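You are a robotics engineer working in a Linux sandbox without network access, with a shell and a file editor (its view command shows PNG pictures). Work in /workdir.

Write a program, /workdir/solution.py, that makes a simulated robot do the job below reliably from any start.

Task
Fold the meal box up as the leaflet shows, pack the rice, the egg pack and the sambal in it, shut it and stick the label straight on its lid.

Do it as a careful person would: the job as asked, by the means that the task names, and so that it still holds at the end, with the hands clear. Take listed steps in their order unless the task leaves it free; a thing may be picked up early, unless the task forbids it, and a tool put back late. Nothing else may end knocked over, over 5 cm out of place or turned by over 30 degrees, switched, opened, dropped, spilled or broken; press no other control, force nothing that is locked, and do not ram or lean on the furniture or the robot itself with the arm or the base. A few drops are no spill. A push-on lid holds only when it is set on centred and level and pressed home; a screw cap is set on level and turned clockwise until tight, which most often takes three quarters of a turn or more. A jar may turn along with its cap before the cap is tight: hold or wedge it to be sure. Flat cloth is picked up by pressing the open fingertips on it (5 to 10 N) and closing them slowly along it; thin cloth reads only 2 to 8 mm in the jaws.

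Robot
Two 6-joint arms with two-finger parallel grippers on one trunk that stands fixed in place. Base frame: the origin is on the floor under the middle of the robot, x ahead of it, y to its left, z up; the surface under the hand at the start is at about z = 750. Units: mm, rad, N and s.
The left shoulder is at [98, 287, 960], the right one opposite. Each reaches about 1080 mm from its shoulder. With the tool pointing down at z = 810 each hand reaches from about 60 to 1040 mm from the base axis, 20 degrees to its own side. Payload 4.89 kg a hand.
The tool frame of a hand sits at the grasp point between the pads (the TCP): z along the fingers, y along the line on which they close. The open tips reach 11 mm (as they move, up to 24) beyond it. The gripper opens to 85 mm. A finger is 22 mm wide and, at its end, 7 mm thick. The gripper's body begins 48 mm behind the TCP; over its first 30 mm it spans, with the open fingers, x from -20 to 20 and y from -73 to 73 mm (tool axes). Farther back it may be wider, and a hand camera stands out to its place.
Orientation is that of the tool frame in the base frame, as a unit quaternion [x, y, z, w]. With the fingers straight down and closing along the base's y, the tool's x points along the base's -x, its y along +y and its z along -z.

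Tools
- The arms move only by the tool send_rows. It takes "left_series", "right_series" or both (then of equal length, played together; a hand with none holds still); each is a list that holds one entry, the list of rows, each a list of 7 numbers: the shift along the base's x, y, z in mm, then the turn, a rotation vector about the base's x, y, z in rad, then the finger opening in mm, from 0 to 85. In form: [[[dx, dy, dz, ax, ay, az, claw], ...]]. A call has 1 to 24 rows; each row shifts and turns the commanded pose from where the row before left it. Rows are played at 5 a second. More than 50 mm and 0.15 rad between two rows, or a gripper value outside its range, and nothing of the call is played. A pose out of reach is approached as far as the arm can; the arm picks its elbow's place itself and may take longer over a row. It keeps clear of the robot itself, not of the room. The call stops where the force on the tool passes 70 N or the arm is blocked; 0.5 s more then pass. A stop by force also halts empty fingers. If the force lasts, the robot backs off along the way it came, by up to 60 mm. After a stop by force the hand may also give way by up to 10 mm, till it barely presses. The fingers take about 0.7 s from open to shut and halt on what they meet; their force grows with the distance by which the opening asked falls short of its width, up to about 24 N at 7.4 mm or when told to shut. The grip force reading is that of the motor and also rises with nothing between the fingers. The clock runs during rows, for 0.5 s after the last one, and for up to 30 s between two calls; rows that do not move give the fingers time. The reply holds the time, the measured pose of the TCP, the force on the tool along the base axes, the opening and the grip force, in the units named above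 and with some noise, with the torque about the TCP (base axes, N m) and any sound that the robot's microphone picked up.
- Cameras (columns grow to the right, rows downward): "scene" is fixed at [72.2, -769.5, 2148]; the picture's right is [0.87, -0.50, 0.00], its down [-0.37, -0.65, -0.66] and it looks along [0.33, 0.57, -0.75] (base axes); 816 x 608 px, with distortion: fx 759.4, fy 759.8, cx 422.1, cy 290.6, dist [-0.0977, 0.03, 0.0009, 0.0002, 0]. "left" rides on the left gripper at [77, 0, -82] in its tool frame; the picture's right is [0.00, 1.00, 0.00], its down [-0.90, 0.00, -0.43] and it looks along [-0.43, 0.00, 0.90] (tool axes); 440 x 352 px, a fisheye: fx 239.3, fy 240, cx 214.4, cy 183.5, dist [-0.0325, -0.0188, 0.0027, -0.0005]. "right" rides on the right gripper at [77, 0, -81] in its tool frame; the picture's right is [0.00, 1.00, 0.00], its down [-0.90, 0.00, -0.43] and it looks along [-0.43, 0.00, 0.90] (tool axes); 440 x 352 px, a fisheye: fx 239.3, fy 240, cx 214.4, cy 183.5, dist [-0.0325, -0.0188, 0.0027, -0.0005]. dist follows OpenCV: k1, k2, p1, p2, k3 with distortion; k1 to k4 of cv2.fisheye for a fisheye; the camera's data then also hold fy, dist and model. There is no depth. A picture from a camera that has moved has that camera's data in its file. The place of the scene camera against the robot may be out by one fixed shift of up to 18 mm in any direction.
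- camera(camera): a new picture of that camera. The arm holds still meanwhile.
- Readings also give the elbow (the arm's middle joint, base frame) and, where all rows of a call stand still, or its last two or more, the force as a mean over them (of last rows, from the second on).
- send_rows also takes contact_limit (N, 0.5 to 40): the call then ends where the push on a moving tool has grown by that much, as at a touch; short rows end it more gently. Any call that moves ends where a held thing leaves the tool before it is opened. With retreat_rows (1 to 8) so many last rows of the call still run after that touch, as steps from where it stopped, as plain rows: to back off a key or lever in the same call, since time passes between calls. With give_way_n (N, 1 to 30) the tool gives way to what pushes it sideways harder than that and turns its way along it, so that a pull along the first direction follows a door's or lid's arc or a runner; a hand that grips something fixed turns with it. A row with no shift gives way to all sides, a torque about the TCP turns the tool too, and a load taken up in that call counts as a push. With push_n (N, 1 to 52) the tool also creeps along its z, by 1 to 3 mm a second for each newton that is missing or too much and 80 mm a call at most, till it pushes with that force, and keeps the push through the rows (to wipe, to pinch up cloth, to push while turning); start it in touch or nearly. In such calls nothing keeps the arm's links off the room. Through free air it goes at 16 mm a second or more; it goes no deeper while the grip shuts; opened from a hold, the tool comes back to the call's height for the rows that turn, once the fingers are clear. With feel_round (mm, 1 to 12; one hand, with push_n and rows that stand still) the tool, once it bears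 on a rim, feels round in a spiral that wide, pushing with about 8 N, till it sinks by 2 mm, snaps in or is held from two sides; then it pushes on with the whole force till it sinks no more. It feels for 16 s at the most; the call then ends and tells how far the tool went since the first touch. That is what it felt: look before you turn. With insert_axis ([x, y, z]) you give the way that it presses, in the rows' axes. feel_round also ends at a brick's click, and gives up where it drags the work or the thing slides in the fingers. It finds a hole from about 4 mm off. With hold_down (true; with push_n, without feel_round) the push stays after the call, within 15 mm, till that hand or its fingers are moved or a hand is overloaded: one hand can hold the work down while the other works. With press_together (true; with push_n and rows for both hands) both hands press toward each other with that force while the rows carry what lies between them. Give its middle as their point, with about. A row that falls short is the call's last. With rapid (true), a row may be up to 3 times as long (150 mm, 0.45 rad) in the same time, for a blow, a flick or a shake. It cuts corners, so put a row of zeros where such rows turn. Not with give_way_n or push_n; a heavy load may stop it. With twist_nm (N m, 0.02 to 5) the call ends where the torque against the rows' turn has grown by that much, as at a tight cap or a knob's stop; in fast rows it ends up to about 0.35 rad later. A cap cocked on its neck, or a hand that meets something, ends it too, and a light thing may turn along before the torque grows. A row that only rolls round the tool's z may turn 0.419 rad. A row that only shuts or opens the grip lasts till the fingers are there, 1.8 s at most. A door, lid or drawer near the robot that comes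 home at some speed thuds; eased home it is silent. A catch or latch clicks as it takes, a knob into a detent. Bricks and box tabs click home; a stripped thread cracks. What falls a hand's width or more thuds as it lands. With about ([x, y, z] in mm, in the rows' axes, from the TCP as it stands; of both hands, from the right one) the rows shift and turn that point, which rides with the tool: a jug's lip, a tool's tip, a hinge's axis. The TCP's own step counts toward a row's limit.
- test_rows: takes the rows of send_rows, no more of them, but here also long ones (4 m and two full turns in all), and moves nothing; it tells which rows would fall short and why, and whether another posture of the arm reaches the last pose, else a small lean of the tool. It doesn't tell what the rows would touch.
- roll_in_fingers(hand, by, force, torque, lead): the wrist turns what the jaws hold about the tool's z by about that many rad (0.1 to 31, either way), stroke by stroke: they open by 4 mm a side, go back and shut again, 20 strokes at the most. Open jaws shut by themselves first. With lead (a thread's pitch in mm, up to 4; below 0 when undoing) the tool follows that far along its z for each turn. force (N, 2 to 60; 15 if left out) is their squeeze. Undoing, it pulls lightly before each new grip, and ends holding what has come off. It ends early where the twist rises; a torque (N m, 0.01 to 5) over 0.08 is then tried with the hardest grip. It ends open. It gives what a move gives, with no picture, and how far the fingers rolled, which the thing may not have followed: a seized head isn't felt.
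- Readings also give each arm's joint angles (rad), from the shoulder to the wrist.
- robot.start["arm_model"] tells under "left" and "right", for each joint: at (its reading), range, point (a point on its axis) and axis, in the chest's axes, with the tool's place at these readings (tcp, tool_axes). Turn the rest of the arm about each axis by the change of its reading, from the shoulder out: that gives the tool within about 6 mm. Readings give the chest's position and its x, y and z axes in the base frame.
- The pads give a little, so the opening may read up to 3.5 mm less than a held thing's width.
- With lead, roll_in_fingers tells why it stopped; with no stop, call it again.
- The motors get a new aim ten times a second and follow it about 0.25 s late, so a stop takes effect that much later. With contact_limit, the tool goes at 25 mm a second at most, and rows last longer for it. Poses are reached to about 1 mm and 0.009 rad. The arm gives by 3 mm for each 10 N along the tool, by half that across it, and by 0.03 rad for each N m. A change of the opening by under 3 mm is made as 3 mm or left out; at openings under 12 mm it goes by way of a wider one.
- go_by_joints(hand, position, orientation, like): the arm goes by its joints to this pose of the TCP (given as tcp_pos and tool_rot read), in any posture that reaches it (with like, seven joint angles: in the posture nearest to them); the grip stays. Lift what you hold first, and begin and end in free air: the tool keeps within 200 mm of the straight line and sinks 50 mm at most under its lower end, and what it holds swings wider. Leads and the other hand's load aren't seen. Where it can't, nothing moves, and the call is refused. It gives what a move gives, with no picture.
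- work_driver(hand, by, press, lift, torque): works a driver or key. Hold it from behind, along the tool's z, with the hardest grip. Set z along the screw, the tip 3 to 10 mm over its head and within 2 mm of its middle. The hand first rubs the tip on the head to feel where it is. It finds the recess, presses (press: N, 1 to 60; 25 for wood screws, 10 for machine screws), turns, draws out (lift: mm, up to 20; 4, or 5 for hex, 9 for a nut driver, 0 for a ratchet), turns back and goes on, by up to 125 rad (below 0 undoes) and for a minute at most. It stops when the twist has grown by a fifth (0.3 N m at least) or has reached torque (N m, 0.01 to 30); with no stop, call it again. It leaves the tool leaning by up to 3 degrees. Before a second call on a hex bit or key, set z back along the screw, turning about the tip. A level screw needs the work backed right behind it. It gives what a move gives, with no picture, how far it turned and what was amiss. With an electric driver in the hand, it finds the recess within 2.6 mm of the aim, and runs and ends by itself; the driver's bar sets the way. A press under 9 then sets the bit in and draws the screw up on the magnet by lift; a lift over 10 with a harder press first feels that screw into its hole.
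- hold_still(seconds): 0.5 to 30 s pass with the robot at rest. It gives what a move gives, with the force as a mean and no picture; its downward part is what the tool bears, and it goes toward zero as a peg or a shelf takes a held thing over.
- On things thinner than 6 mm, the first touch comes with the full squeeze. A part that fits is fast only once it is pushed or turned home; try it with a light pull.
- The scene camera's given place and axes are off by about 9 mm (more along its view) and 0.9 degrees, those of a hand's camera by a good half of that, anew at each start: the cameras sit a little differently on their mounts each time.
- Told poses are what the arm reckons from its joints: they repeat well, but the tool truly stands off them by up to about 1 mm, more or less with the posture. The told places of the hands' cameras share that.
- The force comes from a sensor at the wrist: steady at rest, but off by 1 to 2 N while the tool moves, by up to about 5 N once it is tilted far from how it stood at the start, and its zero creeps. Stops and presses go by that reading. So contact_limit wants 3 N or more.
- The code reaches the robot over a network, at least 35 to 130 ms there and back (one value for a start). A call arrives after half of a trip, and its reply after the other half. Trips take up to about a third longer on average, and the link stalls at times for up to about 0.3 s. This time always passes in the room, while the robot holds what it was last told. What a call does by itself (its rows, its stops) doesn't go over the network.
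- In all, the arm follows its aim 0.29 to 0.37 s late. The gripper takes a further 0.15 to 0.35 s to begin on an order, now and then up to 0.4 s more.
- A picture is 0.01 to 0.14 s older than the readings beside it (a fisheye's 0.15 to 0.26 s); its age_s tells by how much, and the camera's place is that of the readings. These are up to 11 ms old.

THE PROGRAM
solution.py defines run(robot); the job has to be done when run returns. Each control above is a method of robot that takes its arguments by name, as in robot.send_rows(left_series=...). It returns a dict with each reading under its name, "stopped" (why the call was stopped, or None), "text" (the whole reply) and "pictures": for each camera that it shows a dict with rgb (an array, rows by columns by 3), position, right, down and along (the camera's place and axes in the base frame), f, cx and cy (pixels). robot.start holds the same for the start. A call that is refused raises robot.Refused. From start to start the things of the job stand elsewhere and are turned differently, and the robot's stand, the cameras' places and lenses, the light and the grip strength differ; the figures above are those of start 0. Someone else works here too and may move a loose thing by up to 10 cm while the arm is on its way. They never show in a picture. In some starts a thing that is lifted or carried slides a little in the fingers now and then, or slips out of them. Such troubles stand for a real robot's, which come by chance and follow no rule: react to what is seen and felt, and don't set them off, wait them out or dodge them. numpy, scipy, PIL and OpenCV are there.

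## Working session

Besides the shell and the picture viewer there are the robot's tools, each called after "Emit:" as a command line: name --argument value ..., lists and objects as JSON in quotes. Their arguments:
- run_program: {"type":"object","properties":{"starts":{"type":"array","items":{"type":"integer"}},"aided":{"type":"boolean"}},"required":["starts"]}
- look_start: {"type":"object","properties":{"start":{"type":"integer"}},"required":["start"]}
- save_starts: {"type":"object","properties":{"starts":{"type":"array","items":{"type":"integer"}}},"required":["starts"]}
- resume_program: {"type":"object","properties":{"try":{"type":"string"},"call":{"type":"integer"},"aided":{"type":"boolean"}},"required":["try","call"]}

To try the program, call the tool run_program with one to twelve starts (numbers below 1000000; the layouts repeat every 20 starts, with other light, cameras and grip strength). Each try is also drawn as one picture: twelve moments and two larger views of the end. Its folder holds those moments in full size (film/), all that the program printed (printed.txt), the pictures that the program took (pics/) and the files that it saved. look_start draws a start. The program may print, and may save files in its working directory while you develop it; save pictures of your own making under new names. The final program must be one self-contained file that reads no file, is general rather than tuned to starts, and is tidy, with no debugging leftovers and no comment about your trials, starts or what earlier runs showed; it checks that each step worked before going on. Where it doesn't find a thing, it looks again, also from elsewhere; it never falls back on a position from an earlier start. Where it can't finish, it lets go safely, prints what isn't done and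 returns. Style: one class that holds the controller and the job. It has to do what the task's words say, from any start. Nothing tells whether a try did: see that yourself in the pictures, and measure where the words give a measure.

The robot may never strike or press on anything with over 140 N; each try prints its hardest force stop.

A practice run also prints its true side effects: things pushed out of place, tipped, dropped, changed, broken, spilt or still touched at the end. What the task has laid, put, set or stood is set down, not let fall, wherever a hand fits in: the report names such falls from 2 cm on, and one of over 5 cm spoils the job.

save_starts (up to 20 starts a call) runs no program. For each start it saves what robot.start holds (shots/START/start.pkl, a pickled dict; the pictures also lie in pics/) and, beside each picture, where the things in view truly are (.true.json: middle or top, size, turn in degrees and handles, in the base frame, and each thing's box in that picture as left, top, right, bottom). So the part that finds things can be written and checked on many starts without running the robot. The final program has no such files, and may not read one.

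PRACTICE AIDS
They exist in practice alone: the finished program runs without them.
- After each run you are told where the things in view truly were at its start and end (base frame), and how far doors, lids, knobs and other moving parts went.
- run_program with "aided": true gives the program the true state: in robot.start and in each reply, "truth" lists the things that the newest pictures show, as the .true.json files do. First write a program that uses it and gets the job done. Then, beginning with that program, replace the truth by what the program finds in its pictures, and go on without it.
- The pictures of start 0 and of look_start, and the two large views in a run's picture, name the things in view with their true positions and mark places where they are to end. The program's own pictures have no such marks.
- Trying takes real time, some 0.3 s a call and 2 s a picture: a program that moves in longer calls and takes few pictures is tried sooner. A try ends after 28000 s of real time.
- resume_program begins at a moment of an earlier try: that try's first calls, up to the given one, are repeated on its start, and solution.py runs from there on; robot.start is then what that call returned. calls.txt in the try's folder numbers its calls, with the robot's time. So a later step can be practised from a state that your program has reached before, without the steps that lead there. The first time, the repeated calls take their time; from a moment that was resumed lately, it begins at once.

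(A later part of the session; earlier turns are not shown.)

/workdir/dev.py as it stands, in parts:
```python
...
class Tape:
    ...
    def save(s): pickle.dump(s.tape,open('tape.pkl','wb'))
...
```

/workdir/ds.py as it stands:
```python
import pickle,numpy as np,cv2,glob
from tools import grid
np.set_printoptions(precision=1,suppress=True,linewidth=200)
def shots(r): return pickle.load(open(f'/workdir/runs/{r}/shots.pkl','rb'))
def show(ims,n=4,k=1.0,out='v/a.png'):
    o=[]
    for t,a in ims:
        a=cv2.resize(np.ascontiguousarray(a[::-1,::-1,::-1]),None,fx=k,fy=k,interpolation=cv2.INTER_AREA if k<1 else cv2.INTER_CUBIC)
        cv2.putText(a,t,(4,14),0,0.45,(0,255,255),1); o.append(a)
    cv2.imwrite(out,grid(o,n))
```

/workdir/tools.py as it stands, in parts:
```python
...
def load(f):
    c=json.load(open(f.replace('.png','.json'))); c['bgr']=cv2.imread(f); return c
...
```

View /workdir/runs/084_start711/film.png

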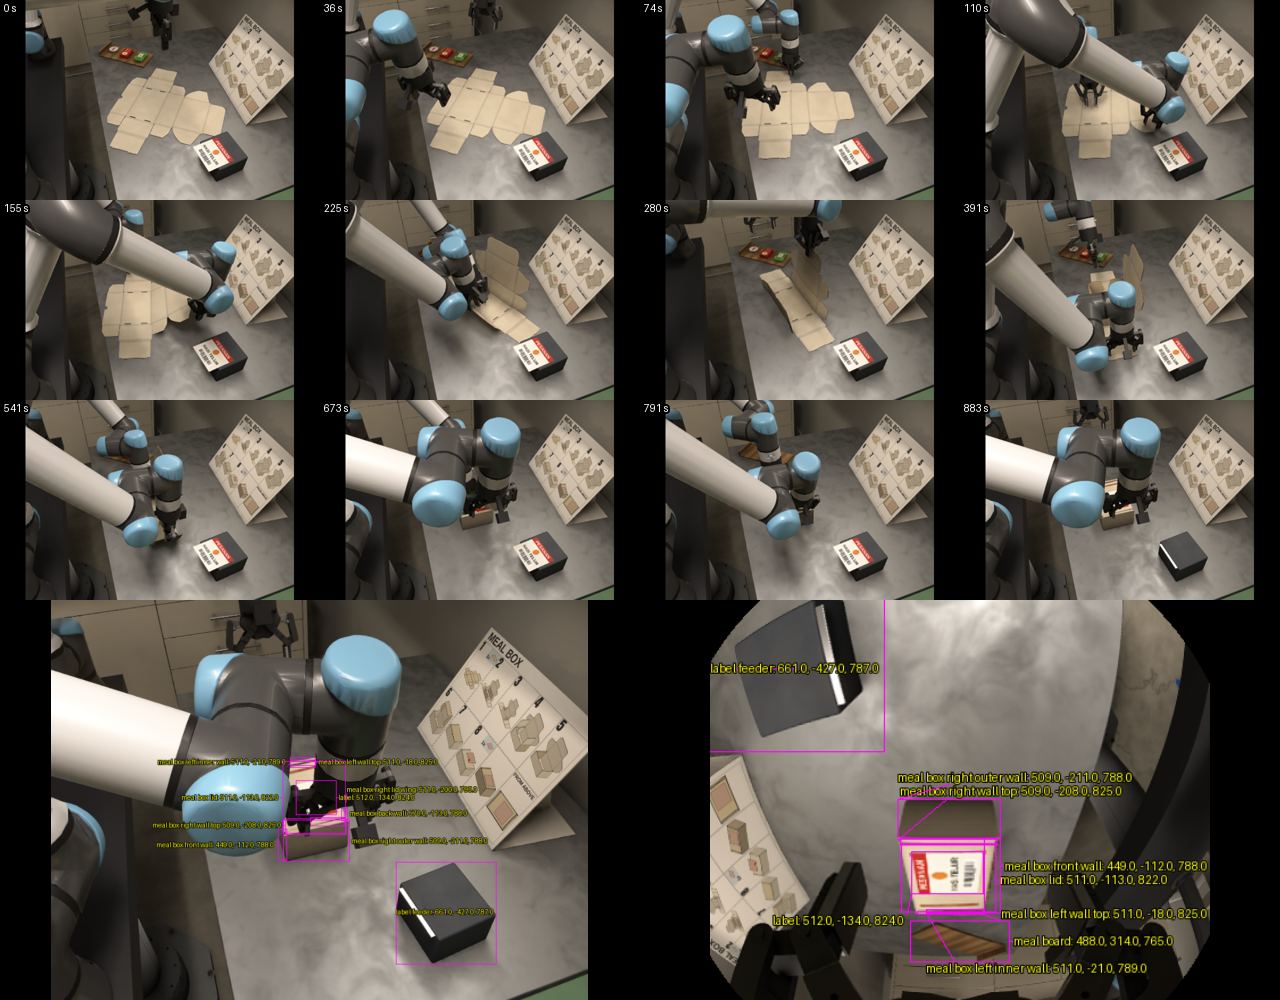

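```bash
cd /workdir; cat q11.py; ls runs/084_start702 runs/084_start702/pics | head -30; ls runs/084_start702/pics | wc -l; tail -40 runs/084_start702/calls.txt | cut -c1-160
```

```text
import sys
from ds import *
from PIL import Image
r=sys.argv[1]
ims=[]
for n in sys.argv[3:]:
    f=glob.glob(f'runs/{r}/pics/{int(n):03d}_*.png')[0]
    ims.append((f.split('/')[-1],np.array(Image.open(f).convert('RGB'))))
show(ims,int(sys.argv[2]))
runs/084_start702:
calls.txt
film
film.png
pics
printed.txt
solution.py

runs/084_start702/pics:
000_left.json
000_left.png
000_right.json
000_right.png
000_scene.json
000_scene.png
001_left.json
001_left.png
002_right.json
002_right.png
004_left.json
004_left.png
005_right.json
005_right.png
009_left.json
009_left.png
012_left.json
012_left.png
014_left.json
014_left.png
017_left.json
330
504 813.8 s send_rows
505 813.9 s camera
506 815.9 s send_rows
507 816.0 s camera
508 819.0 s send_rows
509 820.7 s send_rows
510 822.1 s send_rows
511 824.8 s send_rows
512 827.0 s send_rows
513 828.8 s send_rows
514 830.8 s send_rows
515 833.5 s send_rows
516 833.6 s camera
517 833.8 s camera
518 835.2 s send_rows
519 840.3 s send_rows
520 842.4 s send_rows
521 844.7 s send_rows
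522 847.0 s send_rows
523 849.6 s send_rows
524 852.0 s send_rows
525 854.0 s send_rows
526 857.4 s send_rows
527 859.4 s send_rows
528 861.4 s send_rows
529 863.6 s send_rows
530 864.9 s send_rows
531 866.9 s send_rows
532 868.9 s send_rows
533 870.9 s send_rows
534 872.9 s send_rows
535 874.9 s send_rows
536 876.9 s send_rows
537 878.9 s send_rows
538 880.5 s send_rows
539 880.5 s camera
540 880.7 s camera
541 883.8 s send_rows
542 883.9 s camera
543 884.1 s camera
```

```bash
cd /workdir; cat > q12.py <<'E'
import sys, glob, json
import numpy as np
from PIL import Image, ImageDraw
runs=sorted(glob.glob(f'runs/{sys.argv[1]}_start*'))
tiles=[]
for r in runs:
    ins=[];lab=[]
    for f in sorted(glob.glob(r+'/pics/*_left.json')):
        j=json.load(open(f))
        j=j.get('camera',j)
        z=j['position'][2]; a=j['along']
        if a[0]<-0.33 and a[2]<-0.86:
            if 1064<z<1082: ins.append(f)
            if 1024<z<1042: lab.append(f)
    t=Image.new('RGB',(520,290))
    for k,f in enumerate((ins[-1],lab[-1])):
        im=Image.open(f.replace('.json','.png')).convert('RGB')
        box=(94,10,334,250) if k==0 else (64,20,364,320)
        t.paste(im.crop(box).resize((260,260),Image.LANCZOS),(260*k,20))
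    ImageDraw.Draw(t).text((4,4),r.split('/')[-1]+' '+ins[-1][-13:-5]+' '+lab[-1][-13:-5],fill='yellow')
    tiles.append(t)
W=3;H=-(-len(tiles)//W)
m=Image.new('RGB',(520*W,290*H))
for i,t in enumerate(tiles): m.paste(t,(520*(i%W),290*(i//W)))
m.save(f'v/check_{sys.argv[1]}.png')
E
cat runs/084_start702/pics/001_left.json | head -c 600; python q12.py 084
```

```text
{"position": [594.3, 331.2, 1157.1], "right": [0.0006, 1.0, -0.0013], "down": [0.9019, 0.0001, 0.432], "along": [0.432, -0.0014, -0.9019], "f": 239.3, "cx": 214.4, "cy": 183.5, "fy": 240.0, "dist": [-0.0325, -0.0188, 0.0027, -0.0005], "model": "fisheye", "age_s": 0.252}Traceback (most recent call last):
  File "/workdir/q12.py", line 16, in <module>
    for k,f in enumerate((ins[-1],lab[-1])):
                          ~~~^^^^
IndexError: list index out of range
```

View /workdir/v/check_084.png

```text
The path /workdir/v/check_084.png does not exist. Please provide a valid path.
```

```bash
cd /workdir; sed -i 's/a\[0\]<-0.33 and a\[2\]<-0.86/a[0]>0.33 and a[2]<-0.86/' q12.py; python q12.py 084
```

```text
(no output)
```

View /workdir/v/check_084.png

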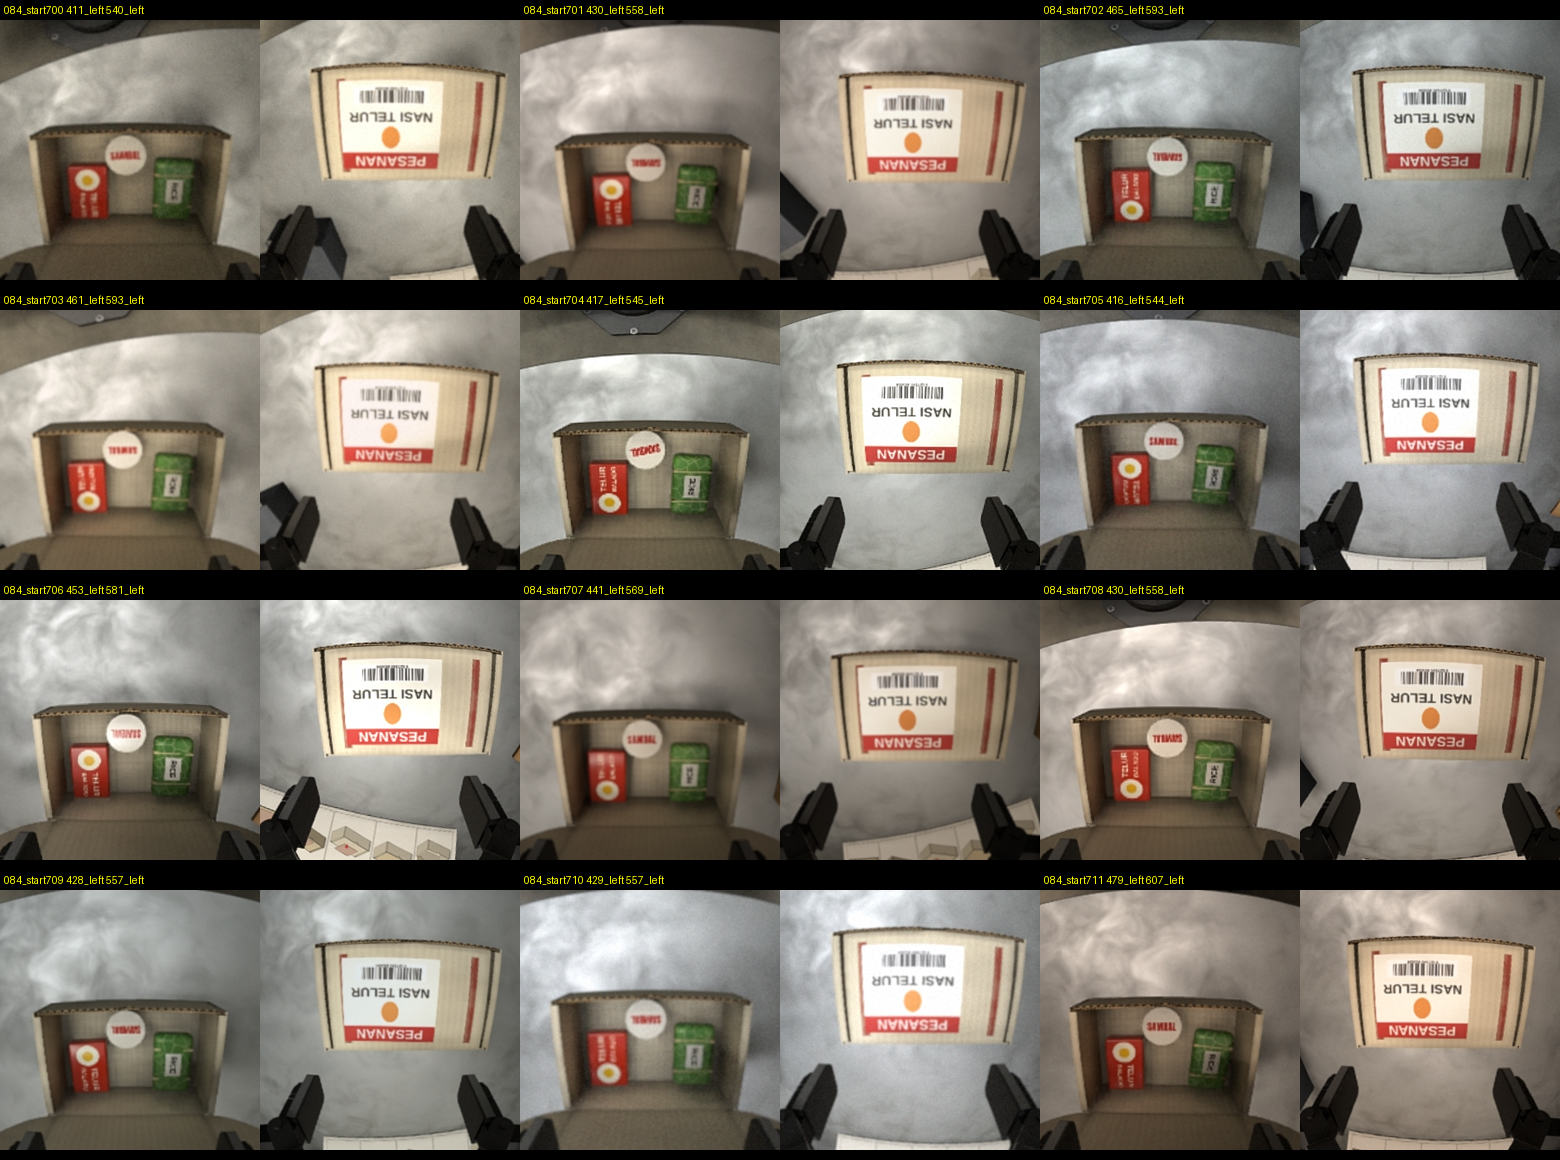

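Emit:
run_program --starts '[712,713,714,715,716,717,718,719,90002,90008,90011,90018]'

```text
start 712: the program ran to its end; ended at 778 s after 503 calls; force stops 0; side effects: none; picture: runs/085_start712/film.png
truly, at the start (base frame, mm): meal box middle [535.0, 25.0, 751.0], turned -100.0 degrees; rice middle [653.0, 402.0, 768.0], turned 75.0 degrees; meal box inside top [539.0, 24.0, 753.0], turned -100.0 degrees; egg pack middle [571.0, 424.0, 768.0], turned 75.0 degrees; sambal middle [494.0, 445.0, 767.0], turned 75.0 degrees; label middle [678.0, -277.0, 825.0], turned -104.0 degrees; meal board middle [566.0, 426.0, 765.0], turned 75.0 degrees; meal box right outer wall middle [513.0, -108.0, 751.0], turned to -0.0 degrees (shut 90.0, open 0.0); meal box right back ear middle [609.0, -112.0, 751.0], turned to 0.0 degrees (shut 90.0, open 0.0); meal box back wall middle [631.0, 9.0, 751.0], turned to -0.0 degrees (shut 90.0, open 0.0); meal box right wall top middle [506.0, -148.0, 751.0], turned to 0.0 degrees (shut 90.0, open 0.0); meal box right front ear middle [421.0, -80.0, 751.0], turned to -0.0 degrees (shut 90.0, open 0.0); meal box right inner wall middle [500.0, -186.0, 751.0], turned to 0.0 degrees (shut 90.0, open 0.0); meal box front wall middle [440.0, 41.0, 751.0], turned to 0.0 degrees (shut 90.0, open 0.0); meal box right lid wing middle [706.0, -120.0, 751.0], turned to 0.0 degrees (shut 90.0, open 0.0); meal box lid middle [725.0, -7.0, 751.0], turned to -0.0 degrees (shut 90.0, open 0.0)
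truly, at the end (base frame, mm): label middle [542.0, 21.0, 824.0], turned -92.0 degrees; meal box left wall top middle [541.0, 136.0, 824.0], turned to 92.2 degrees (shut 90.0, open 0.0); meal box right wall top middle [539.0, -54.0, 824.0], turned to 92.9 degrees (shut 90.0, open 0.0); meal box left outer wall middle [541.0, 140.0, 788.0], turned to 89.6 degrees (shut 90.0, open 0.0); meal box right outer wall middle [539.0, -57.0, 788.0], turned to 89.6 degrees (shut 90.0, open 0.0); meal box right lid wing middle [541.0, -46.0, 795.0], turned to 89.2 degrees (shut 90.0, open 0.0); meal box left inner wall middle [541.0, 132.0, 788.0], turned to 87.3 degrees (shut 90.0, open 0.0); meal box right inner wall middle [539.0, -50.0, 788.0], turned to 86.5 degrees (shut 90.0, open 0.0); meal board middle [566.0, 426.0, 765.0], turned 75.0 degrees; label feeder middle [714.0, -286.0, 787.0], turned -104.0 degrees; meal box lid middle [540.0, 41.0, 822.0], turned to 91.5 degrees (shut 90.0, open 0.0); meal box front wall middle [479.0, 42.0, 788.0], turned to 89.4 degrees (shut 90.0, open 0.0)
truly, parts that move: meal box right outer wall turns from 90 (shut) to 0 (open) degrees: -0 at the start, -0 to 90.4 on the way, 89.6 at the end; meal box right back ear turns from 90 (shut) to 0 (open) degrees: 0 at the start, -38.6 to 148.5 on the way, 89.6 at the end; meal box back wall turns from 90 (shut) to 0 (open) degrees: -0 at the start, -0 to 151.3 on the way, 90.8 at the end; meal box right wall top turns from 90 (shut) to 0 (open) degrees: 0 at the start, -0.1 to 94.1 on the way, 92.9 at the end; meal box right front ear turns from 90 (shut) to 0 (open) degrees: -0 at the start, -10.5 to 153.6 on the way, 89.5 at the end; meal box right inner wall turns from 90 (shut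) to 0 (open) degrees: 0 at the start, 0 to 136.9 on the way, 86.5 at the end; meal box front wall turns from 90 (shut) to 0 (open) degrees: 0 at the start, 0 to 148.8 on the way, 89.4 at the end; meal box right lid wing turns from 90 (shut) to 0 (open) degrees: 0 at the start, 0 to 148.3 on the way, 89.2 at the end
The label lies 2 mm and 1.9 degrees from its place.
The box is packed, shut and labelled.

start 713: the program ran to its end; ended at 809 s after 513 calls; force stops 0; side effects: none; picture: runs/085_start713/film.png
truly, at the start (base frame, mm): meal box middle [404.0, 126.0, 751.0], turned -97.0 degrees; rice middle [576.0, 403.0, 768.0], turned -91.0 degrees; meal box inside top [408.0, 126.0, 753.0], turned -97.0 degrees; egg pack middle [661.0, 401.0, 768.0], turned -91.0 degrees; sambal middle [741.0, 399.0, 767.0], turned -91.0 degrees; label middle [600.0, -230.0, 825.0], turned -116.0 degrees; meal box left inner wall middle [428.0, 339.0, 751.0], turned to 0.0 degrees (shut 90.0, open 0.0); meal box left wall top middle [424.0, 300.0, 751.0], turned to 0.0 degrees (shut 90.0, open 0.0); meal box left outer wall middle [419.0, 260.0, 751.0], turned to -0.0 degrees (shut 90.0, open 0.0); meal box left back ear middle [513.0, 237.0, 751.0], turned to 0.0 degrees (shut 90.0, open 0.0); meal box left front ear middle [323.0, 258.0, 751.0], turned to -0.0 degrees (shut 90.0, open 0.0); meal box right lid wing middle [582.0, -10.0, 751.0], turned to 0.0 degrees (shut 90.0, open 0.0); meal box left lid wing middle [608.0, 218.0, 751.0], turned to 0.0 degrees (shut 90.0, open 0.0); meal board middle [666.0, 401.0, 765.0], turned -91.0 degrees; meal box right back ear middle [485.0, -6.0, 751.0], turned to 0.0 degrees (shut 90.0, open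 0.0); label feeder middle [634.0, -246.0, 787.0], turned -116.0 degrees
truly, at the end (base frame, mm): meal box middle [503.0, 55.0, 751.0], turned -98.0 degrees; label middle [500.0, 35.0, 824.0], turned -99.0 degrees; meal box right wall top middle [489.0, -39.0, 824.0], turned to 93.3 degrees (shut 90.0, open 0.0); meal box left wall top middle [517.0, 149.0, 825.0], turned to 86.0 degrees (shut 90.0, open 0.0); meal box right outer wall middle [488.0, -42.0, 788.0], turned to 89.6 degrees (shut 90.0, open 0.0); meal box right lid wing middle [492.0, -31.0, 795.0], turned to 89.2 degrees (shut 90.0, open 0.0); meal box left outer wall middle [517.0, 153.0, 788.0], turned to 89.6 degrees (shut 90.0, open 0.0); meal box left lid wing middle [517.0, 141.0, 795.0], turned to 89.2 degrees (shut 90.0, open 0.0); meal box right inner wall middle [489.0, -35.0, 788.0], turned to 86.2 degrees (shut 90.0, open 0.0); meal box left inner wall middle [516.0, 146.0, 789.0], turned to 93.4 degrees (shut 90.0, open 0.0); label feeder middle [633.0, -246.0, 787.0], turned -116.0 degrees; meal box lid middle [503.0, 55.0, 822.0], turned to 91.5 degrees (shut 90.0, open 0.0); meal board middle [666.0, 401.0, 765.0], turned -91.0 degrees; meal box front wall middle [443.0, 64.0, 788.0], turned to 89.4 degrees (shut 90.0, open 0.0); meal box back wall middle [562.0, 47.0, 788.0], turned to 90.8 degrees (shut 90.0, open 0.0)
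truly, parts that move: meal box left inner wall turns from 90 (shut) to 0 (open) degrees: 0 at the start, 0 to 136.1 on the way, 93.4 at the end; meal box left wall top turns from 90 (shut) to 0 (open) degrees: 0 at the start, -0.6 to 88 on the way, 86 at the end; meal box left outer wall turns from 90 (shut) to 0 (open) degrees: -0 at the start, -0.3 to 90.3 on the way, 89.6 at the end; meal box left back ear turns from 90 (shut) to 0 (open) degrees: 0 at the start, -45 to 148.5 on the way, 89.6 at the end; meal box left front ear turns from 90 (shut) to 0 (open) degrees: -0 at the start, -27.4 to 152.5 on the way, 89.5 at the end; meal box right lid wing turns from 90 (shut) to 0 (open) degrees: 0 at the start, 0 to 148.7 on the way, 89.2 at the end; meal box left lid wing turns from 90 (shut) to 0 (open) degrees: 0 at the start, 0 to 149.8 on the way, 89.2 at the end; meal box right back ear turns from 90 (shut) to 0 (open) degrees: 0 at the start, -45 to 146.2 on the way, 89.6 at the end
Trouble (pack the egg pack): the egg pack has been moved
The label lies 1 mm and 0.8 degrees from its place.
The box is packed, shut and labelled.

start 714: the program ran to its end; ended at 826 s after 516 calls; force stops 0; side effects: none; picture: runs/085_start714/film.png
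truly, at the start (base frame, mm): meal box middle [546.0, -25.0, 751.0], turned -63.0 degrees; rice middle [682.0, 287.0, 768.0], turned -7.0 degrees; meal box inside top [549.0, -23.0, 753.0], turned -63.0 degrees; egg pack middle [692.0, 371.0, 768.0], turned -7.0 degrees; sambal middle [702.0, 451.0, 767.0], turned -7.0 degrees; label middle [680.0, -339.0, 825.0], turned -69.0 degrees; meal board middle [693.0, 376.0, 765.0], turned -7.0 degrees; meal box left lid wing middle [666.0, 164.0, 751.0], turned to 0.0 degrees (shut 90.0, open 0.0); meal box left back ear middle [576.0, 128.0, 751.0], turned to 0.0 degrees (shut 90.0, open 0.0); meal box right front ear middle [516.0, -177.0, 751.0], turned to -0.0 degrees (shut 90.0, open 0.0); meal box right outer wall middle [607.0, -145.0, 751.0], turned to -0.0 degrees (shut 90.0, open 0.0); meal box right wall top middle [625.0, -181.0, 751.0], turned to 0.0 degrees (shut 90.0, open 0.0); meal box front wall middle [460.0, -68.0, 751.0], turned to 0.0 degrees (shut 90.0, open 0.0); meal box right inner wall middle [643.0, -216.0, 751.0], turned to 0.0 degrees (shut 90.0, open 0.0); meal box left inner wall middle [449.0, 166.0, 751.0], turned to 0.0 degrees (shut 90.0, open 0.0); meal box right back ear middle [686.0, -90.0, 751.0], turned to 0.0 degrees (shut 90.0, open 0.0)
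truly, at the end (base frame, mm): label middle [523.0, -59.0, 824.0], turned -91.0 degrees; meal box left wall top middle [525.0, 56.0, 824.0], turned to 92.6 degrees (shut 90.0, open 0.0); meal box right wall top middle [521.0, -134.0, 824.0], turned to 91.4 degrees (shut 90.0, open 0.0); meal box left outer wall middle [525.0, 59.0, 788.0], turned to 89.6 degrees (shut 90.0, open 0.0); meal box right outer wall middle [521.0, -138.0, 788.0], turned to 89.6 degrees (shut 90.0, open 0.0); meal box left lid wing middle [526.0, 48.0, 795.0], turned to 89.2 degrees (shut 90.0, open 0.0); meal box right lid wing middle [523.0, -127.0, 795.0], turned to 89.2 degrees (shut 90.0, open 0.0); meal box left inner wall middle [525.0, 52.0, 788.0], turned to 86.8 degrees (shut 90.0, open 0.0); meal box right inner wall middle [521.0, -131.0, 788.0], turned to 88.1 degrees (shut 90.0, open 0.0); label feeder middle [714.0, -325.0, 787.0], turned -69.0 degrees; meal box lid middle [523.0, -39.0, 822.0], turned to 91.5 degrees (shut 90.0, open 0.0); meal box front wall middle [462.0, -38.0, 788.0], turned to 89.4 degrees (shut 90.0, open 0.0); meal board middle [693.0, 376.0, 765.0], turned -7.0 degrees
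truly, parts that move: meal box left lid wing turns from 90 (shut) to 0 (open) degrees: 0 at the start, 0 to 147.8 on the way, 89.2 at the end; meal box left back ear turns from 90 (shut) to 0 (open) degrees: 0 at the start, -40.5 to 148.6 on the way, 89.6 at the end; meal box right front ear turns from 90 (shut) to 0 (open) degrees: -0 at the start, -28 to 152.4 on the way, 89.5 at the end; meal box right outer wall turns from 90 (shut) to 0 (open) degrees: -0 at the start, -0.3 to 90.4 on the way, 89.6 at the end; meal box right wall top turns from 90 (shut) to 0 (open) degrees: 0 at the start, -0.7 to 92.5 on the way, 91.4 at the end; meal box front wall turns from 90 (shut) to 0 (open) degrees: 0 at the start, 0 to 148.7 on the way, 89.4 at the end; meal box right inner wall turns from 90 (shut) to 0 (open) degrees: 0 at the start, 0 to 137.3 on the way, 88.1 at the end; meal box left inner wall turns from 90 (shut) to 0 (open) degrees: 0 at the start, 0 to 136.2 on the way, 86.8 at the end
Trouble (pack the egg pack): the egg pack has been moved
The label lies 1 mm and 0.2 degrees from its place.
The box is packed, shut and labelled.

start 715: the program ran to its end; ended at 857 s after 542 calls; force stops 1, the hardest at 70 N; side effects: none; picture: runs/085_start715/film.png
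truly, at the start (base frame, mm): meal box middle [546.0, 10.0, 751.0], turned -82.0 degrees; rice middle [755.0, 401.0, 768.0], turned 80.0 degrees; meal box inside top [550.0, 10.0, 753.0], turned -82.0 degrees; egg pack middle [671.0, 415.0, 768.0], turned 80.0 degrees; sambal middle [592.0, 429.0, 767.0], turned 80.0 degrees; label middle [632.0, -329.0, 825.0], turned -74.0 degrees; meal box left inner wall middle [517.0, 222.0, 751.0], turned to 0.0 degrees (shut 90.0, open 0.0); meal board middle [666.0, 416.0, 765.0], turned 80.0 degrees; meal box right outer wall middle [565.0, -124.0, 751.0], turned to -0.0 degrees (shut 90.0, open 0.0); meal box right wall top middle [570.0, -163.0, 751.0], turned to 0.0 degrees (shut 90.0, open 0.0); meal box left wall top middle [522.0, 183.0, 751.0], turned to 0.0 degrees (shut 90.0, open 0.0); meal box right front ear middle [468.0, -124.0, 751.0], turned to -0.0 degrees (shut 90.0, open 0.0); meal box right back ear middle [658.0, -98.0, 751.0], turned to 0.0 degrees (shut 90.0, open 0.0); meal box front wall middle [450.0, -3.0, 751.0], turned to 0.0 degrees (shut 90.0, open 0.0); meal box right inner wall middle [575.0, -202.0, 751.0], turned to 0.0 degrees (shut 90.0, open 0.0); meal box back wall middle [642.0, 23.0, 751.0], turned to -0.0 degrees (shut 90.0, open 0.0)
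truly, at the end (base frame, mm): label middle [536.0, 16.0, 824.0], turned -90.0 degrees; meal box right wall top middle [535.0, -58.0, 824.0], turned to 92.9 degrees (shut 90.0, open 0.0); meal box left wall top middle [531.0, 133.0, 824.0], turned to 92.5 degrees (shut 90.0, open 0.0); meal box right outer wall middle [535.0, -61.0, 788.0], turned to 89.6 degrees (shut 90.0, open 0.0); meal box left outer wall middle [531.0, 136.0, 788.0], turned to 89.6 degrees (shut 90.0, open 0.0); meal box left lid wing middle [533.0, 125.0, 795.0], turned to 89.2 degrees (shut 90.0, open 0.0); meal box right inner wall middle [535.0, -54.0, 788.0], turned to 86.6 degrees (shut 90.0, open 0.0); meal box left inner wall middle [531.0, 129.0, 788.0], turned to 86.9 degrees (shut 90.0, open 0.0); label feeder middle [667.0, -318.0, 787.0], turned -74.0 degrees; meal box lid middle [534.0, 38.0, 822.0], turned to 91.5 degrees (shut 90.0, open 0.0); meal board middle [666.0, 416.0, 765.0], turned 80.0 degrees; meal box front wall middle [472.0, 36.0, 788.0], turned to 89.4 degrees (shut 90.0, open 0.0); meal box tuck flap middle [475.0, 36.0, 787.0], turned to 88.1 degrees (shut 90.0, open 0.0); meal box back wall middle [593.0, 39.0, 788.0], turned to 90.8 degrees (shut 90.0, open 0.0)
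truly, parts that move: meal box left inner wall turns from 90 (shut) to 0 (open) degrees: 0 at the start, -0.1 to 136 on the way, 86.9 at the end; meal box right outer wall turns from 90 (shut) to 0 (open) degrees: -0 at the start, -0.2 to 90.4 on the way, 89.6 at the end; meal box right wall top turns from 90 (shut) to 0 (open) degrees: 0 at the start, -0.5 to 94.1 on the way, 92.9 at the end; meal box left wall top turns from 90 (shut) to 0 (open) degrees: 0 at the start, -0.6 to 94.3 on the way, 92.5 at the end; meal box right front ear turns from 90 (shut) to 0 (open) degrees: -0 at the start, -27.3 to 154.5 on the way, 89.5 at the end; meal box right back ear turns from 90 (shut) to 0 (open) degrees: 0 at the start, -42.5 to 149.2 on the way, 89.6 at the end; meal box front wall turns from 90 (shut) to 0 (open) degrees: 0 at the start, 0 to 148 on the way, 89.4 at the end; meal box right inner wall turns from 90 (shut) to 0 (open) degrees: 0 at the start, 0 to 137.1 on the way, 86.6 at the end
Trouble (lift the front wall): stopped in row 3 (left hand): the force on the tool passed its limit at 70 N (the readings are from after the stop); the commanded pose is now the measured one
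Trouble (lift the front wall): the front stands at 0 degrees
The label lies 1 mm and 1.1 degrees from its place.
The box is packed, shut and labelled.

start 716: the program ran to its end; ended at 798 s after 496 calls; force stops 0; side effects: none; picture: runs/085_start716/film.png
truly, at the start (base frame, mm): meal box middle [612.0, -19.0, 751.0], turned -121.0 degrees; rice middle [686.0, 296.0, 768.0], turned 105.0 degrees; meal box inside top [615.0, -21.0, 753.0], turned -121.0 degrees; egg pack middle [604.0, 273.0, 768.0], turned 105.0 degrees; sambal middle [527.0, 252.0, 767.0], turned 105.0 degrees; label middle [622.0, -443.0, 825.0], turned -91.0 degrees; meal box right back ear middle [631.0, -173.0, 751.0], turned to 0.0 degrees (shut 90.0, open 0.0); meal board middle [600.0, 272.0, 765.0], turned 105.0 degrees; meal box right outer wall middle [542.0, -135.0, 751.0], turned to -0.0 degrees (shut 90.0, open 0.0); meal box right wall top middle [522.0, -169.0, 751.0], turned to 0.0 degrees (shut 90.0, open 0.0); meal box right lid wing middle [718.0, -216.0, 751.0], turned to 0.0 degrees (shut 90.0, open 0.0); meal box right inner wall middle [502.0, -203.0, 751.0], turned to 0.0 degrees (shut 90.0, open 0.0); meal box back wall middle [695.0, -69.0, 751.0], turned to -0.0 degrees (shut 90.0, open 0.0); meal box lid middle [777.0, -118.0, 751.0], turned to -0.0 degrees (shut 90.0, open 0.0); meal box right front ear middle [467.0, -74.0, 751.0], turned to -0.0 degrees (shut 90.0, open 0.0); meal box left inner wall middle [722.0, 165.0, 751.0], turned to 0.0 degrees (shut 90.0, open 0.0)
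truly, at the end (base frame, mm): label middle [627.0, -80.0, 824.0], turned -108.0 degrees; meal box left wall top middle [663.0, 30.0, 824.0], turned to 91.1 degrees (shut 90.0, open 0.0); meal box right wall top middle [604.0, -150.0, 825.0], turned to 87.5 degrees (shut 90.0, open 0.0); meal box left outer wall middle [664.0, 34.0, 788.0], turned to 89.6 degrees (shut 90.0, open 0.0); meal box left lid wing middle [663.0, 22.0, 795.0], turned to 89.2 degrees (shut 90.0, open 0.0); meal box right outer wall middle [603.0, -154.0, 788.0], turned to 89.6 degrees (shut 90.0, open 0.0); meal box left inner wall middle [662.0, 27.0, 788.0], turned to 88.3 degrees (shut 90.0, open 0.0); meal box right inner wall middle [605.0, -147.0, 789.0], turned to 91.9 degrees (shut 90.0, open 0.0); meal board middle [600.0, 272.0, 765.0], turned 105.0 degrees; label feeder middle [659.0, -444.0, 787.0], turned -91.0 degrees; meal box lid middle [634.0, -60.0, 822.0], turned to 91.5 degrees (shut 90.0, open 0.0); meal box front wall middle [576.0, -41.0, 788.0], turned to 89.4 degrees (shut 90.0, open 0.0); meal box back wall middle [691.0, -79.0, 788.0], turned to 90.8 degrees (shut 90.0, open 0.0); meal box leaflet middle [1038.0, -29.0, 883.0], turned -84.0 degrees
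truly, parts that move: meal box right back ear turns from 90 (shut) to 0 (open) degrees: 0 at the start, -38.9 to 146.9 on the way, 89.5 at the end; meal box right outer wall turns from 90 (shut) to 0 (open) degrees: -0 at the start, -0.1 to 90.3 on the way, 89.6 at the end; meal box right wall top turns from 90 (shut) to 0 (open) degrees: 0 at the start, -0.5 to 88.6 on the way, 87.5 at the end; meal box right lid wing turns from 90 (shut) to 0 (open) degrees: 0 at the start, 0 to 149.1 on the way, 89.2 at the end; meal box right inner wall turns from 90 (shut) to 0 (open) degrees: 0 at the start, 0 to 135.7 on the way, 91.9 at the end; meal box back wall turns from 90 (shut) to 0 (open) degrees: -0 at the start, -0 to 151.4 on the way, 90.8 at the end; meal box lid turns from 90 (shut) to 0 (open) degrees: -0 at the start, -1.7 to 91.5 on the way, 91.5 at the end; meal box right front ear turns from 90 (shut) to 0 (open) degrees: -0 at the start, -10.5 to 150.7 on the way, 89.5 at the end
The label lies 1 mm and 0.1 degrees from its place.
The box is packed, shut and labelled.

start 717: the program ran to its end; ended at 782 s after 504 calls; force stops 0; side effects: none; picture: runs/085_start717/film.png
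truly, at the start (base frame, mm): meal box middle [429.0, 26.0, 751.0], turned -85.0 degrees; rice middle [709.0, 490.0, 768.0], turned 129.0 degrees; meal box inside top [433.0, 26.0, 753.0], turned -85.0 degrees; egg pack middle [643.0, 437.0, 768.0], turned 129.0 degrees; sambal middle [580.0, 387.0, 767.0], turned 129.0 degrees; label middle [613.0, -328.0, 825.0], turned -105.0 degrees; meal box right back ear middle [536.0, -87.0, 751.0], turned to 0.0 degrees (shut 90.0, open 0.0); meal box right lid wing middle [631.0, -70.0, 751.0], turned to 0.0 degrees (shut 90.0, open 0.0); meal box back wall middle [526.0, 35.0, 751.0], turned to -0.0 degrees (shut 90.0, open 0.0); meal box lid middle [621.0, 44.0, 751.0], turned to -0.0 degrees (shut 90.0, open 0.0); meal box right outer wall middle [442.0, -109.0, 751.0], turned to -0.0 degrees (shut 90.0, open 0.0); meal box right wall top middle [445.0, -148.0, 751.0], turned to 0.0 degrees (shut 90.0, open 0.0); meal box right inner wall middle [449.0, -187.0, 751.0], turned to 0.0 degrees (shut 90.0, open 0.0); meal box tuck flap middle [712.0, 52.0, 751.0], turned to -0.0 degrees (shut 90.0, open 0.0); meal box right front ear middle [345.0, -105.0, 751.0], turned to -0.0 degrees (shut 90.0, open 0.0); meal box left back ear middle [513.0, 156.0, 751.0], turned to 0.0 degrees (shut 90.0, open 0.0)
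truly, at the end (base frame, mm): label middle [508.0, -11.0, 824.0], turned -95.0 degrees; meal box left wall top middle [519.0, 105.0, 824.0], turned to 92.2 degrees (shut 90.0, open 0.0); meal box right wall top middle [501.0, -84.0, 824.0], turned to 93.1 degrees (shut 90.0, open 0.0); meal box left outer wall middle [519.0, 109.0, 788.0], turned to 89.6 degrees (shut 90.0, open 0.0); meal box left lid wing middle [520.0, 97.0, 795.0], turned to 89.2 degrees (shut 90.0, open 0.0); meal box right outer wall middle [501.0, -88.0, 788.0], turned to 89.6 degrees (shut 90.0, open 0.0); meal box right lid wing middle [504.0, -77.0, 795.0], turned to 89.2 degrees (shut 90.0, open 0.0); meal box left inner wall middle [519.0, 102.0, 788.0], turned to 87.2 degrees (shut 90.0, open 0.0); meal box right inner wall middle [502.0, -80.0, 788.0], turned to 86.4 degrees (shut 90.0, open 0.0); label feeder middle [649.0, -338.0, 787.0], turned -106.0 degrees; meal box lid middle [511.0, 11.0, 822.0], turned to 91.5 degrees (shut 90.0, open 0.0); meal board middle [639.0, 434.0, 765.0], turned 129.0 degrees; meal box front wall middle [450.0, 16.0, 788.0], turned to 89.4 degrees (shut 90.0, open 0.0); meal box tuck flap middle [453.0, 16.0, 787.0], turned to 88.1 degrees (shut 90.0, open 0.0)
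truly, parts that move: meal box right back ear turns from 90 (shut) to 0 (open) degrees: 0 at the start, -39 to 148.1 on the way, 89.6 at the end; meal box right lid wing turns from 90 (shut) to 0 (open) degrees: 0 at the start, 0 to 149.3 on the way, 89.2 at the end; meal box back wall turns from 90 (shut) to 0 (open) degrees: -0 at the start, -0 to 151.4 on the way, 90.8 at the end; meal box lid turns from 90 (shut) to 0 (open) degrees: -0 at the start, -0.9 to 91.5 on the way, 91.5 at the end; meal box right outer wall turns from 90 (shut) to 0 (open) degrees: -0 at the start, -0.1 to 90.4 on the way, 89.6 at the end; meal box right wall top turns from 90 (shut) to 0 (open) degrees: 0 at the start, -0.4 to 94.4 on the way, 93.1 at the end; meal box right inner wall turns from 90 (shut) to 0 (open) degrees: 0 at the start, 0 to 135.7 on the way, 86.4 at the end; meal box tuck flap turns from 90 (shut) to 0 (open) degrees: -0 at the start, -1.3 to 118.6 on the way, 88.1 at the end
The label lies 3 mm and 0.6 degrees from its place.
The box is packed, shut and labelled.

start 718: the program ran to its end; ended at 844 s after 518 calls; force stops 0; side effects: none; picture: runs/085_start718/film.png
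truly, at the start (base frame, mm): meal box middle [601.0, -41.0, 751.0], turned -89.0 degrees; rice middle [749.0, 355.0, 768.0], turned 111.0 degrees; meal box inside top [605.0, -41.0, 753.0], turned -89.0 degrees; egg pack middle [670.0, 325.0, 768.0], turned 111.0 degrees; sambal middle [595.0, 296.0, 767.0], turned 111.0 degrees; label middle [636.0, -407.0, 825.0], turned -90.0 degrees; meal box right front ear middle [508.0, -166.0, 751.0], turned to -0.0 degrees (shut 90.0, open 0.0); meal box right wall top middle [605.0, -216.0, 751.0], turned to 0.0 degrees (shut 90.0, open 0.0); meal box right outer wall middle [604.0, -176.0, 751.0], turned to -0.0 degrees (shut 90.0, open 0.0); meal board middle [665.0, 323.0, 765.0], turned 111.0 degrees; meal box right inner wall middle [606.0, -256.0, 751.0], turned to 0.0 degrees (shut 90.0, open 0.0); meal box front wall middle [504.0, -44.0, 751.0], turned to 0.0 degrees (shut 90.0, open 0.0); meal box left inner wall middle [596.0, 173.0, 751.0], turned to 0.0 degrees (shut 90.0, open 0.0); meal box right back ear middle [699.0, -161.0, 751.0], turned to 0.0 degrees (shut 90.0, open 0.0); label feeder middle [673.0, -407.0, 787.0], turned -90.0 degrees; meal box left wall top middle [597.0, 133.0, 751.0], turned to 0.0 degrees (shut 90.0, open 0.0)
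truly, at the end (base frame, mm): label middle [606.0, -2.0, 824.0], turned -82.0 degrees; meal box left wall top middle [589.0, 114.0, 824.0], turned to 91.9 degrees (shut 90.0, open 0.0); meal box right wall top middle [617.0, -74.0, 824.0], turned to 93.3 degrees (shut 90.0, open 0.0); meal box left outer wall middle [588.0, 117.0, 788.0], turned to 89.6 degrees (shut 90.0, open 0.0); meal box left lid wing middle [592.0, 107.0, 795.0], turned to 89.2 degrees (shut 90.0, open 0.0); meal box right outer wall middle [618.0, -77.0, 788.0], turned to 89.6 degrees (shut 90.0, open 0.0); meal box right lid wing middle [618.0, -66.0, 795.0], turned to 89.2 degrees (shut 90.0, open 0.0); meal box left inner wall middle [589.0, 110.0, 788.0], turned to 87.6 degrees (shut 90.0, open 0.0); meal box right inner wall middle [617.0, -70.0, 788.0], turned to 86.1 degrees (shut 90.0, open 0.0); meal board middle [665.0, 323.0, 765.0], turned 111.0 degrees; label feeder middle [673.0, -407.0, 787.0], turned -90.0 degrees; meal box lid middle [604.0, 20.0, 822.0], turned to 91.5 degrees (shut 90.0, open 0.0); meal box front wall middle [543.0, 11.0, 788.0], turned to 89.6 degrees (shut 90.0, open 0.0)
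truly, parts that move: meal box right front ear turns from 90 (shut) to 0 (open) degrees: -0 at the start, -27.9 to 150 on the way, 89.5 at the end; meal box right wall top turns from 90 (shut) to 0 (open) degrees: 0 at the start, -0.4 to 94.3 on the way, 93.3 at the end; meal box right outer wall turns from 90 (shut) to 0 (open) degrees: -0 at the start, -0.1 to 90.4 on the way, 89.6 at the end; meal box right inner wall turns from 90 (shut) to 0 (open) degrees: 0 at the start, 0 to 136.3 on the way, 86.1 at the end; meal box front wall turns from 90 (shut) to 0 (open) degrees: 0 at the start, 0 to 148.6 on the way, 89.6 at the end; meal box left inner wall turns from 90 (shut) to 0 (open) degrees: 0 at the start, 0 to 135.6 on the way, 87.6 at the end; meal box right back ear turns from 90 (shut) to 0 (open) degrees: 0 at the start, -40.2 to 148.7 on the way, 89.6 at the end; meal box left wall top turns from 90 (shut) to 0 (open) degrees: 0 at the start, -0.3 to 94.6 on the way, 91.9 at the end
The label lies 3 mm and 1.2 degrees from its place.
The box is packed, shut and labelled.

start 719: the program ran to its end; ended at 830 s after 511 calls; force stops 0; side effects: none; picture: runs/085_start719/film.png
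truly, at the start (base frame, mm): meal box middle [464.0, -44.0, 751.0], turned -54.0 degrees; rice middle [730.0, 308.0, 768.0], turned 96.0 degrees; meal box inside top [467.0, -41.0, 753.0], turned -54.0 degrees; egg pack middle [645.0, 298.0, 768.0], turned 96.0 degrees; sambal middle [566.0, 289.0, 767.0], turned 96.0 degrees; label middle [548.0, -435.0, 825.0], turned -88.0 degrees; meal box right front ear middle [457.0, -199.0, 751.0], turned to -0.0 degrees (shut 90.0, open 0.0); meal box right wall top middle [566.0, -186.0, 751.0], turned to 0.0 degrees (shut 90.0, open 0.0); meal box right outer wall middle [543.0, -154.0, 751.0], turned to -0.0 degrees (shut 90.0, open 0.0); meal box right inner wall middle [589.0, -218.0, 751.0], turned to 0.0 degrees (shut 90.0, open 0.0); meal board middle [640.0, 298.0, 765.0], turned 96.0 degrees; meal box right back ear middle [613.0, -88.0, 751.0], turned to 0.0 degrees (shut 90.0, open 0.0); label feeder middle [585.0, -434.0, 787.0], turned -88.0 degrees; meal box front wall middle [385.0, -100.0, 751.0], turned to 0.0 degrees (shut 90.0, open 0.0); meal box left lid wing middle [554.0, 161.0, 751.0], turned to 0.0 degrees (shut 90.0, open 0.0); meal box back wall middle [543.0, 13.0, 751.0], turned to -0.0 degrees (shut 90.0, open 0.0)
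truly, at the end (base frame, mm): label middle [528.0, -30.0, 824.0], turned -91.0 degrees; meal box right wall top middle [526.0, -106.0, 824.0], turned to 90.8 degrees (shut 90.0, open 0.0); meal box left wall top middle [530.0, 84.0, 824.0], turned to 92.5 degrees (shut 90.0, open 0.0); meal box right outer wall middle [526.0, -110.0, 788.0], turned to 89.6 degrees (shut 90.0, open 0.0); meal box left outer wall middle [530.0, 87.0, 788.0], turned to 89.6 degrees (shut 90.0, open 0.0); meal box left lid wing middle [531.0, 76.0, 795.0], turned to 89.2 degrees (shut 90.0, open 0.0); meal box right inner wall middle [526.0, -102.0, 788.0], turned to 88.6 degrees (shut 90.0, open 0.0); meal box left inner wall middle [530.0, 80.0, 788.0], turned to 86.9 degrees (shut 90.0, open 0.0); meal board middle [640.0, 298.0, 765.0], turned 96.0 degrees; label feeder middle [585.0, -434.0, 787.0], turned -88.0 degrees; meal box lid middle [528.0, -11.0, 822.0], turned to 91.5 degrees (shut 90.0, open 0.0); meal box front wall middle [467.0, -10.0, 788.0], turned to 89.4 degrees (shut 90.0, open 0.0); meal box tuck flap middle [470.0, -10.0, 787.0], turned to 88.1 degrees (shut 90.0, open 0.0); meal box back wall middle [588.0, -12.0, 788.0], turned to 90.8 degrees (shut 90.0, open 0.0)
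truly, parts that move: meal box right front ear turns from 90 (shut) to 0 (open) degrees: -0 at the start, -10.8 to 152.2 on the way, 89.5 at the end; meal box right wall top turns from 90 (shut) to 0 (open) degrees: 0 at the start, -0.4 to 91.9 on the way, 90.8 at the end; meal box right outer wall turns from 90 (shut) to 0 (open) degrees: -0 at the start, -0.3 to 90.3 on the way, 89.6 at the end; meal box right inner wall turns from 90 (shut) to 0 (open) degrees: 0 at the start, 0 to 135.2 on the way, 88.6 at the end; meal box right back ear turns from 90 (shut) to 0 (open) degrees: 0 at the start, -45.6 to 148.5 on the way, 89.5 at the end; meal box front wall turns from 90 (shut) to 0 (open) degrees: 0 at the start, 0 to 148.8 on the way, 89.4 at the end; meal box left lid wing turns from 90 (shut) to 0 (open) degrees: 0 at the start, 0 to 149.1 on the way, 89.2 at the end; meal box back wall turns from 90 (shut) to 0 (open) degrees: -0 at the start, -0 to 153.2 on the way, 90.8 at the end
The label lies 1 mm and 0.7 degrees from its place.
The box is packed, shut and labelled.

start 90002: the program ran to its end; ended at 815 s after 499 calls; force stops 0; side effects: none; picture: runs/085_start90002/film.png
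truly, at the start (base frame, mm): meal box middle [476.0, -20.0, 751.0], turned -101.0 degrees; rice middle [637.0, 351.0, 768.0], turned -102.0 degrees; meal box inside top [480.0, -20.0, 753.0], turned -101.0 degrees; egg pack middle [720.0, 334.0, 768.0], turned -102.0 degrees; sambal middle [799.0, 318.0, 767.0], turned -102.0 degrees; label middle [625.0, -317.0, 825.0], turned -110.0 degrees; meal box left inner wall middle [517.0, 190.0, 751.0], turned to 0.0 degrees (shut 90.0, open 0.0); meal board middle [725.0, 333.0, 765.0], turned -102.0 degrees; meal box left wall top middle [510.0, 152.0, 751.0], turned to 0.0 degrees (shut 90.0, open 0.0); meal box right back ear middle [546.0, -158.0, 751.0], turned to 0.0 degrees (shut 90.0, open 0.0); meal box right outer wall middle [450.0, -152.0, 751.0], turned to -0.0 degrees (shut 90.0, open 0.0); meal box right lid wing middle [642.0, -169.0, 751.0], turned to 0.0 degrees (shut 90.0, open 0.0); meal box back wall middle [571.0, -39.0, 751.0], turned to -0.0 degrees (shut 90.0, open 0.0); meal box right wall top middle [442.0, -191.0, 751.0], turned to 0.0 degrees (shut 90.0, open 0.0); meal box left outer wall middle [502.0, 113.0, 751.0], turned to -0.0 degrees (shut 90.0, open 0.0); meal box right inner wall middle [434.0, -230.0, 751.0], turned to 0.0 degrees (shut 90.0, open 0.0)
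truly, at the end (base frame, mm): label middle [516.0, -12.0, 824.0], turned -96.0 degrees; meal box left wall top middle [528.0, 104.0, 825.0], turned to 89.1 degrees (shut 90.0, open 0.0); meal box right wall top middle [509.0, -86.0, 824.0], turned to 92.7 degrees (shut 90.0, open 0.0); meal box right outer wall middle [509.0, -89.0, 788.0], turned to 89.6 degrees (shut 90.0, open 0.0); meal box left outer wall middle [528.0, 107.0, 788.0], turned to 89.6 degrees (shut 90.0, open 0.0); meal box right lid wing middle [512.0, -78.0, 795.0], turned to 89.2 degrees (shut 90.0, open 0.0); meal box left inner wall middle [527.0, 100.0, 789.0], turned to 90.4 degrees (shut 90.0, open 0.0); meal box right inner wall middle [510.0, -82.0, 788.0], turned to 86.7 degrees (shut 90.0, open 0.0); label feeder middle [660.0, -329.0, 787.0], turned -110.0 degrees; meal box lid middle [519.0, 9.0, 822.0], turned to 91.5 degrees (shut 90.0, open 0.0); meal box front wall middle [458.0, 15.0, 788.0], turned to 89.4 degrees (shut 90.0, open 0.0); meal board middle [725.0, 333.0, 765.0], turned -102.0 degrees
truly, parts that move: meal box left inner wall turns from 90 (shut) to 0 (open) degrees: 0 at the start, 0 to 136.2 on the way, 90.4 at the end; meal box left wall top turns from 90 (shut) to 0 (open) degrees: 0 at the start, -0.5 to 90.5 on the way, 89.1 at the end; meal box right back ear turns from 90 (shut) to 0 (open) degrees: 0 at the start, -48.4 to 150.6 on the way, 89.6 at the end; meal box right outer wall turns from 90 (shut) to 0 (open) degrees: -0 at the start, -0.1 to 90.3 on the way, 89.6 at the end; meal box right lid wing turns from 90 (shut) to 0 (open) degrees: 0 at the start, 0 to 152.5 on the way, 89.2 at the end; meal box back wall turns from 90 (shut) to 0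 (open) degrees: -0 at the start, -0 to 154.1 on the way, 90.8 at the end; meal box right wall top turns from 90 (shut) to 0 (open) degrees: 0 at the start, -0.5 to 93.9 on the way, 92.7 at the end; meal box left outer wall turns from 90 (shut) to 0 (open) degrees: -0 at the start, -0.2 to 90.3 on the way, 89.6 at the end
The label lies 1 mm and 0.4 degrees from its place.
The box is packed, shut and labelled.

start 90008: the program ran to its end; ended at 861 s after 509 calls; force stops 0; side effects: none; picture: runs/085_start90008/film.png
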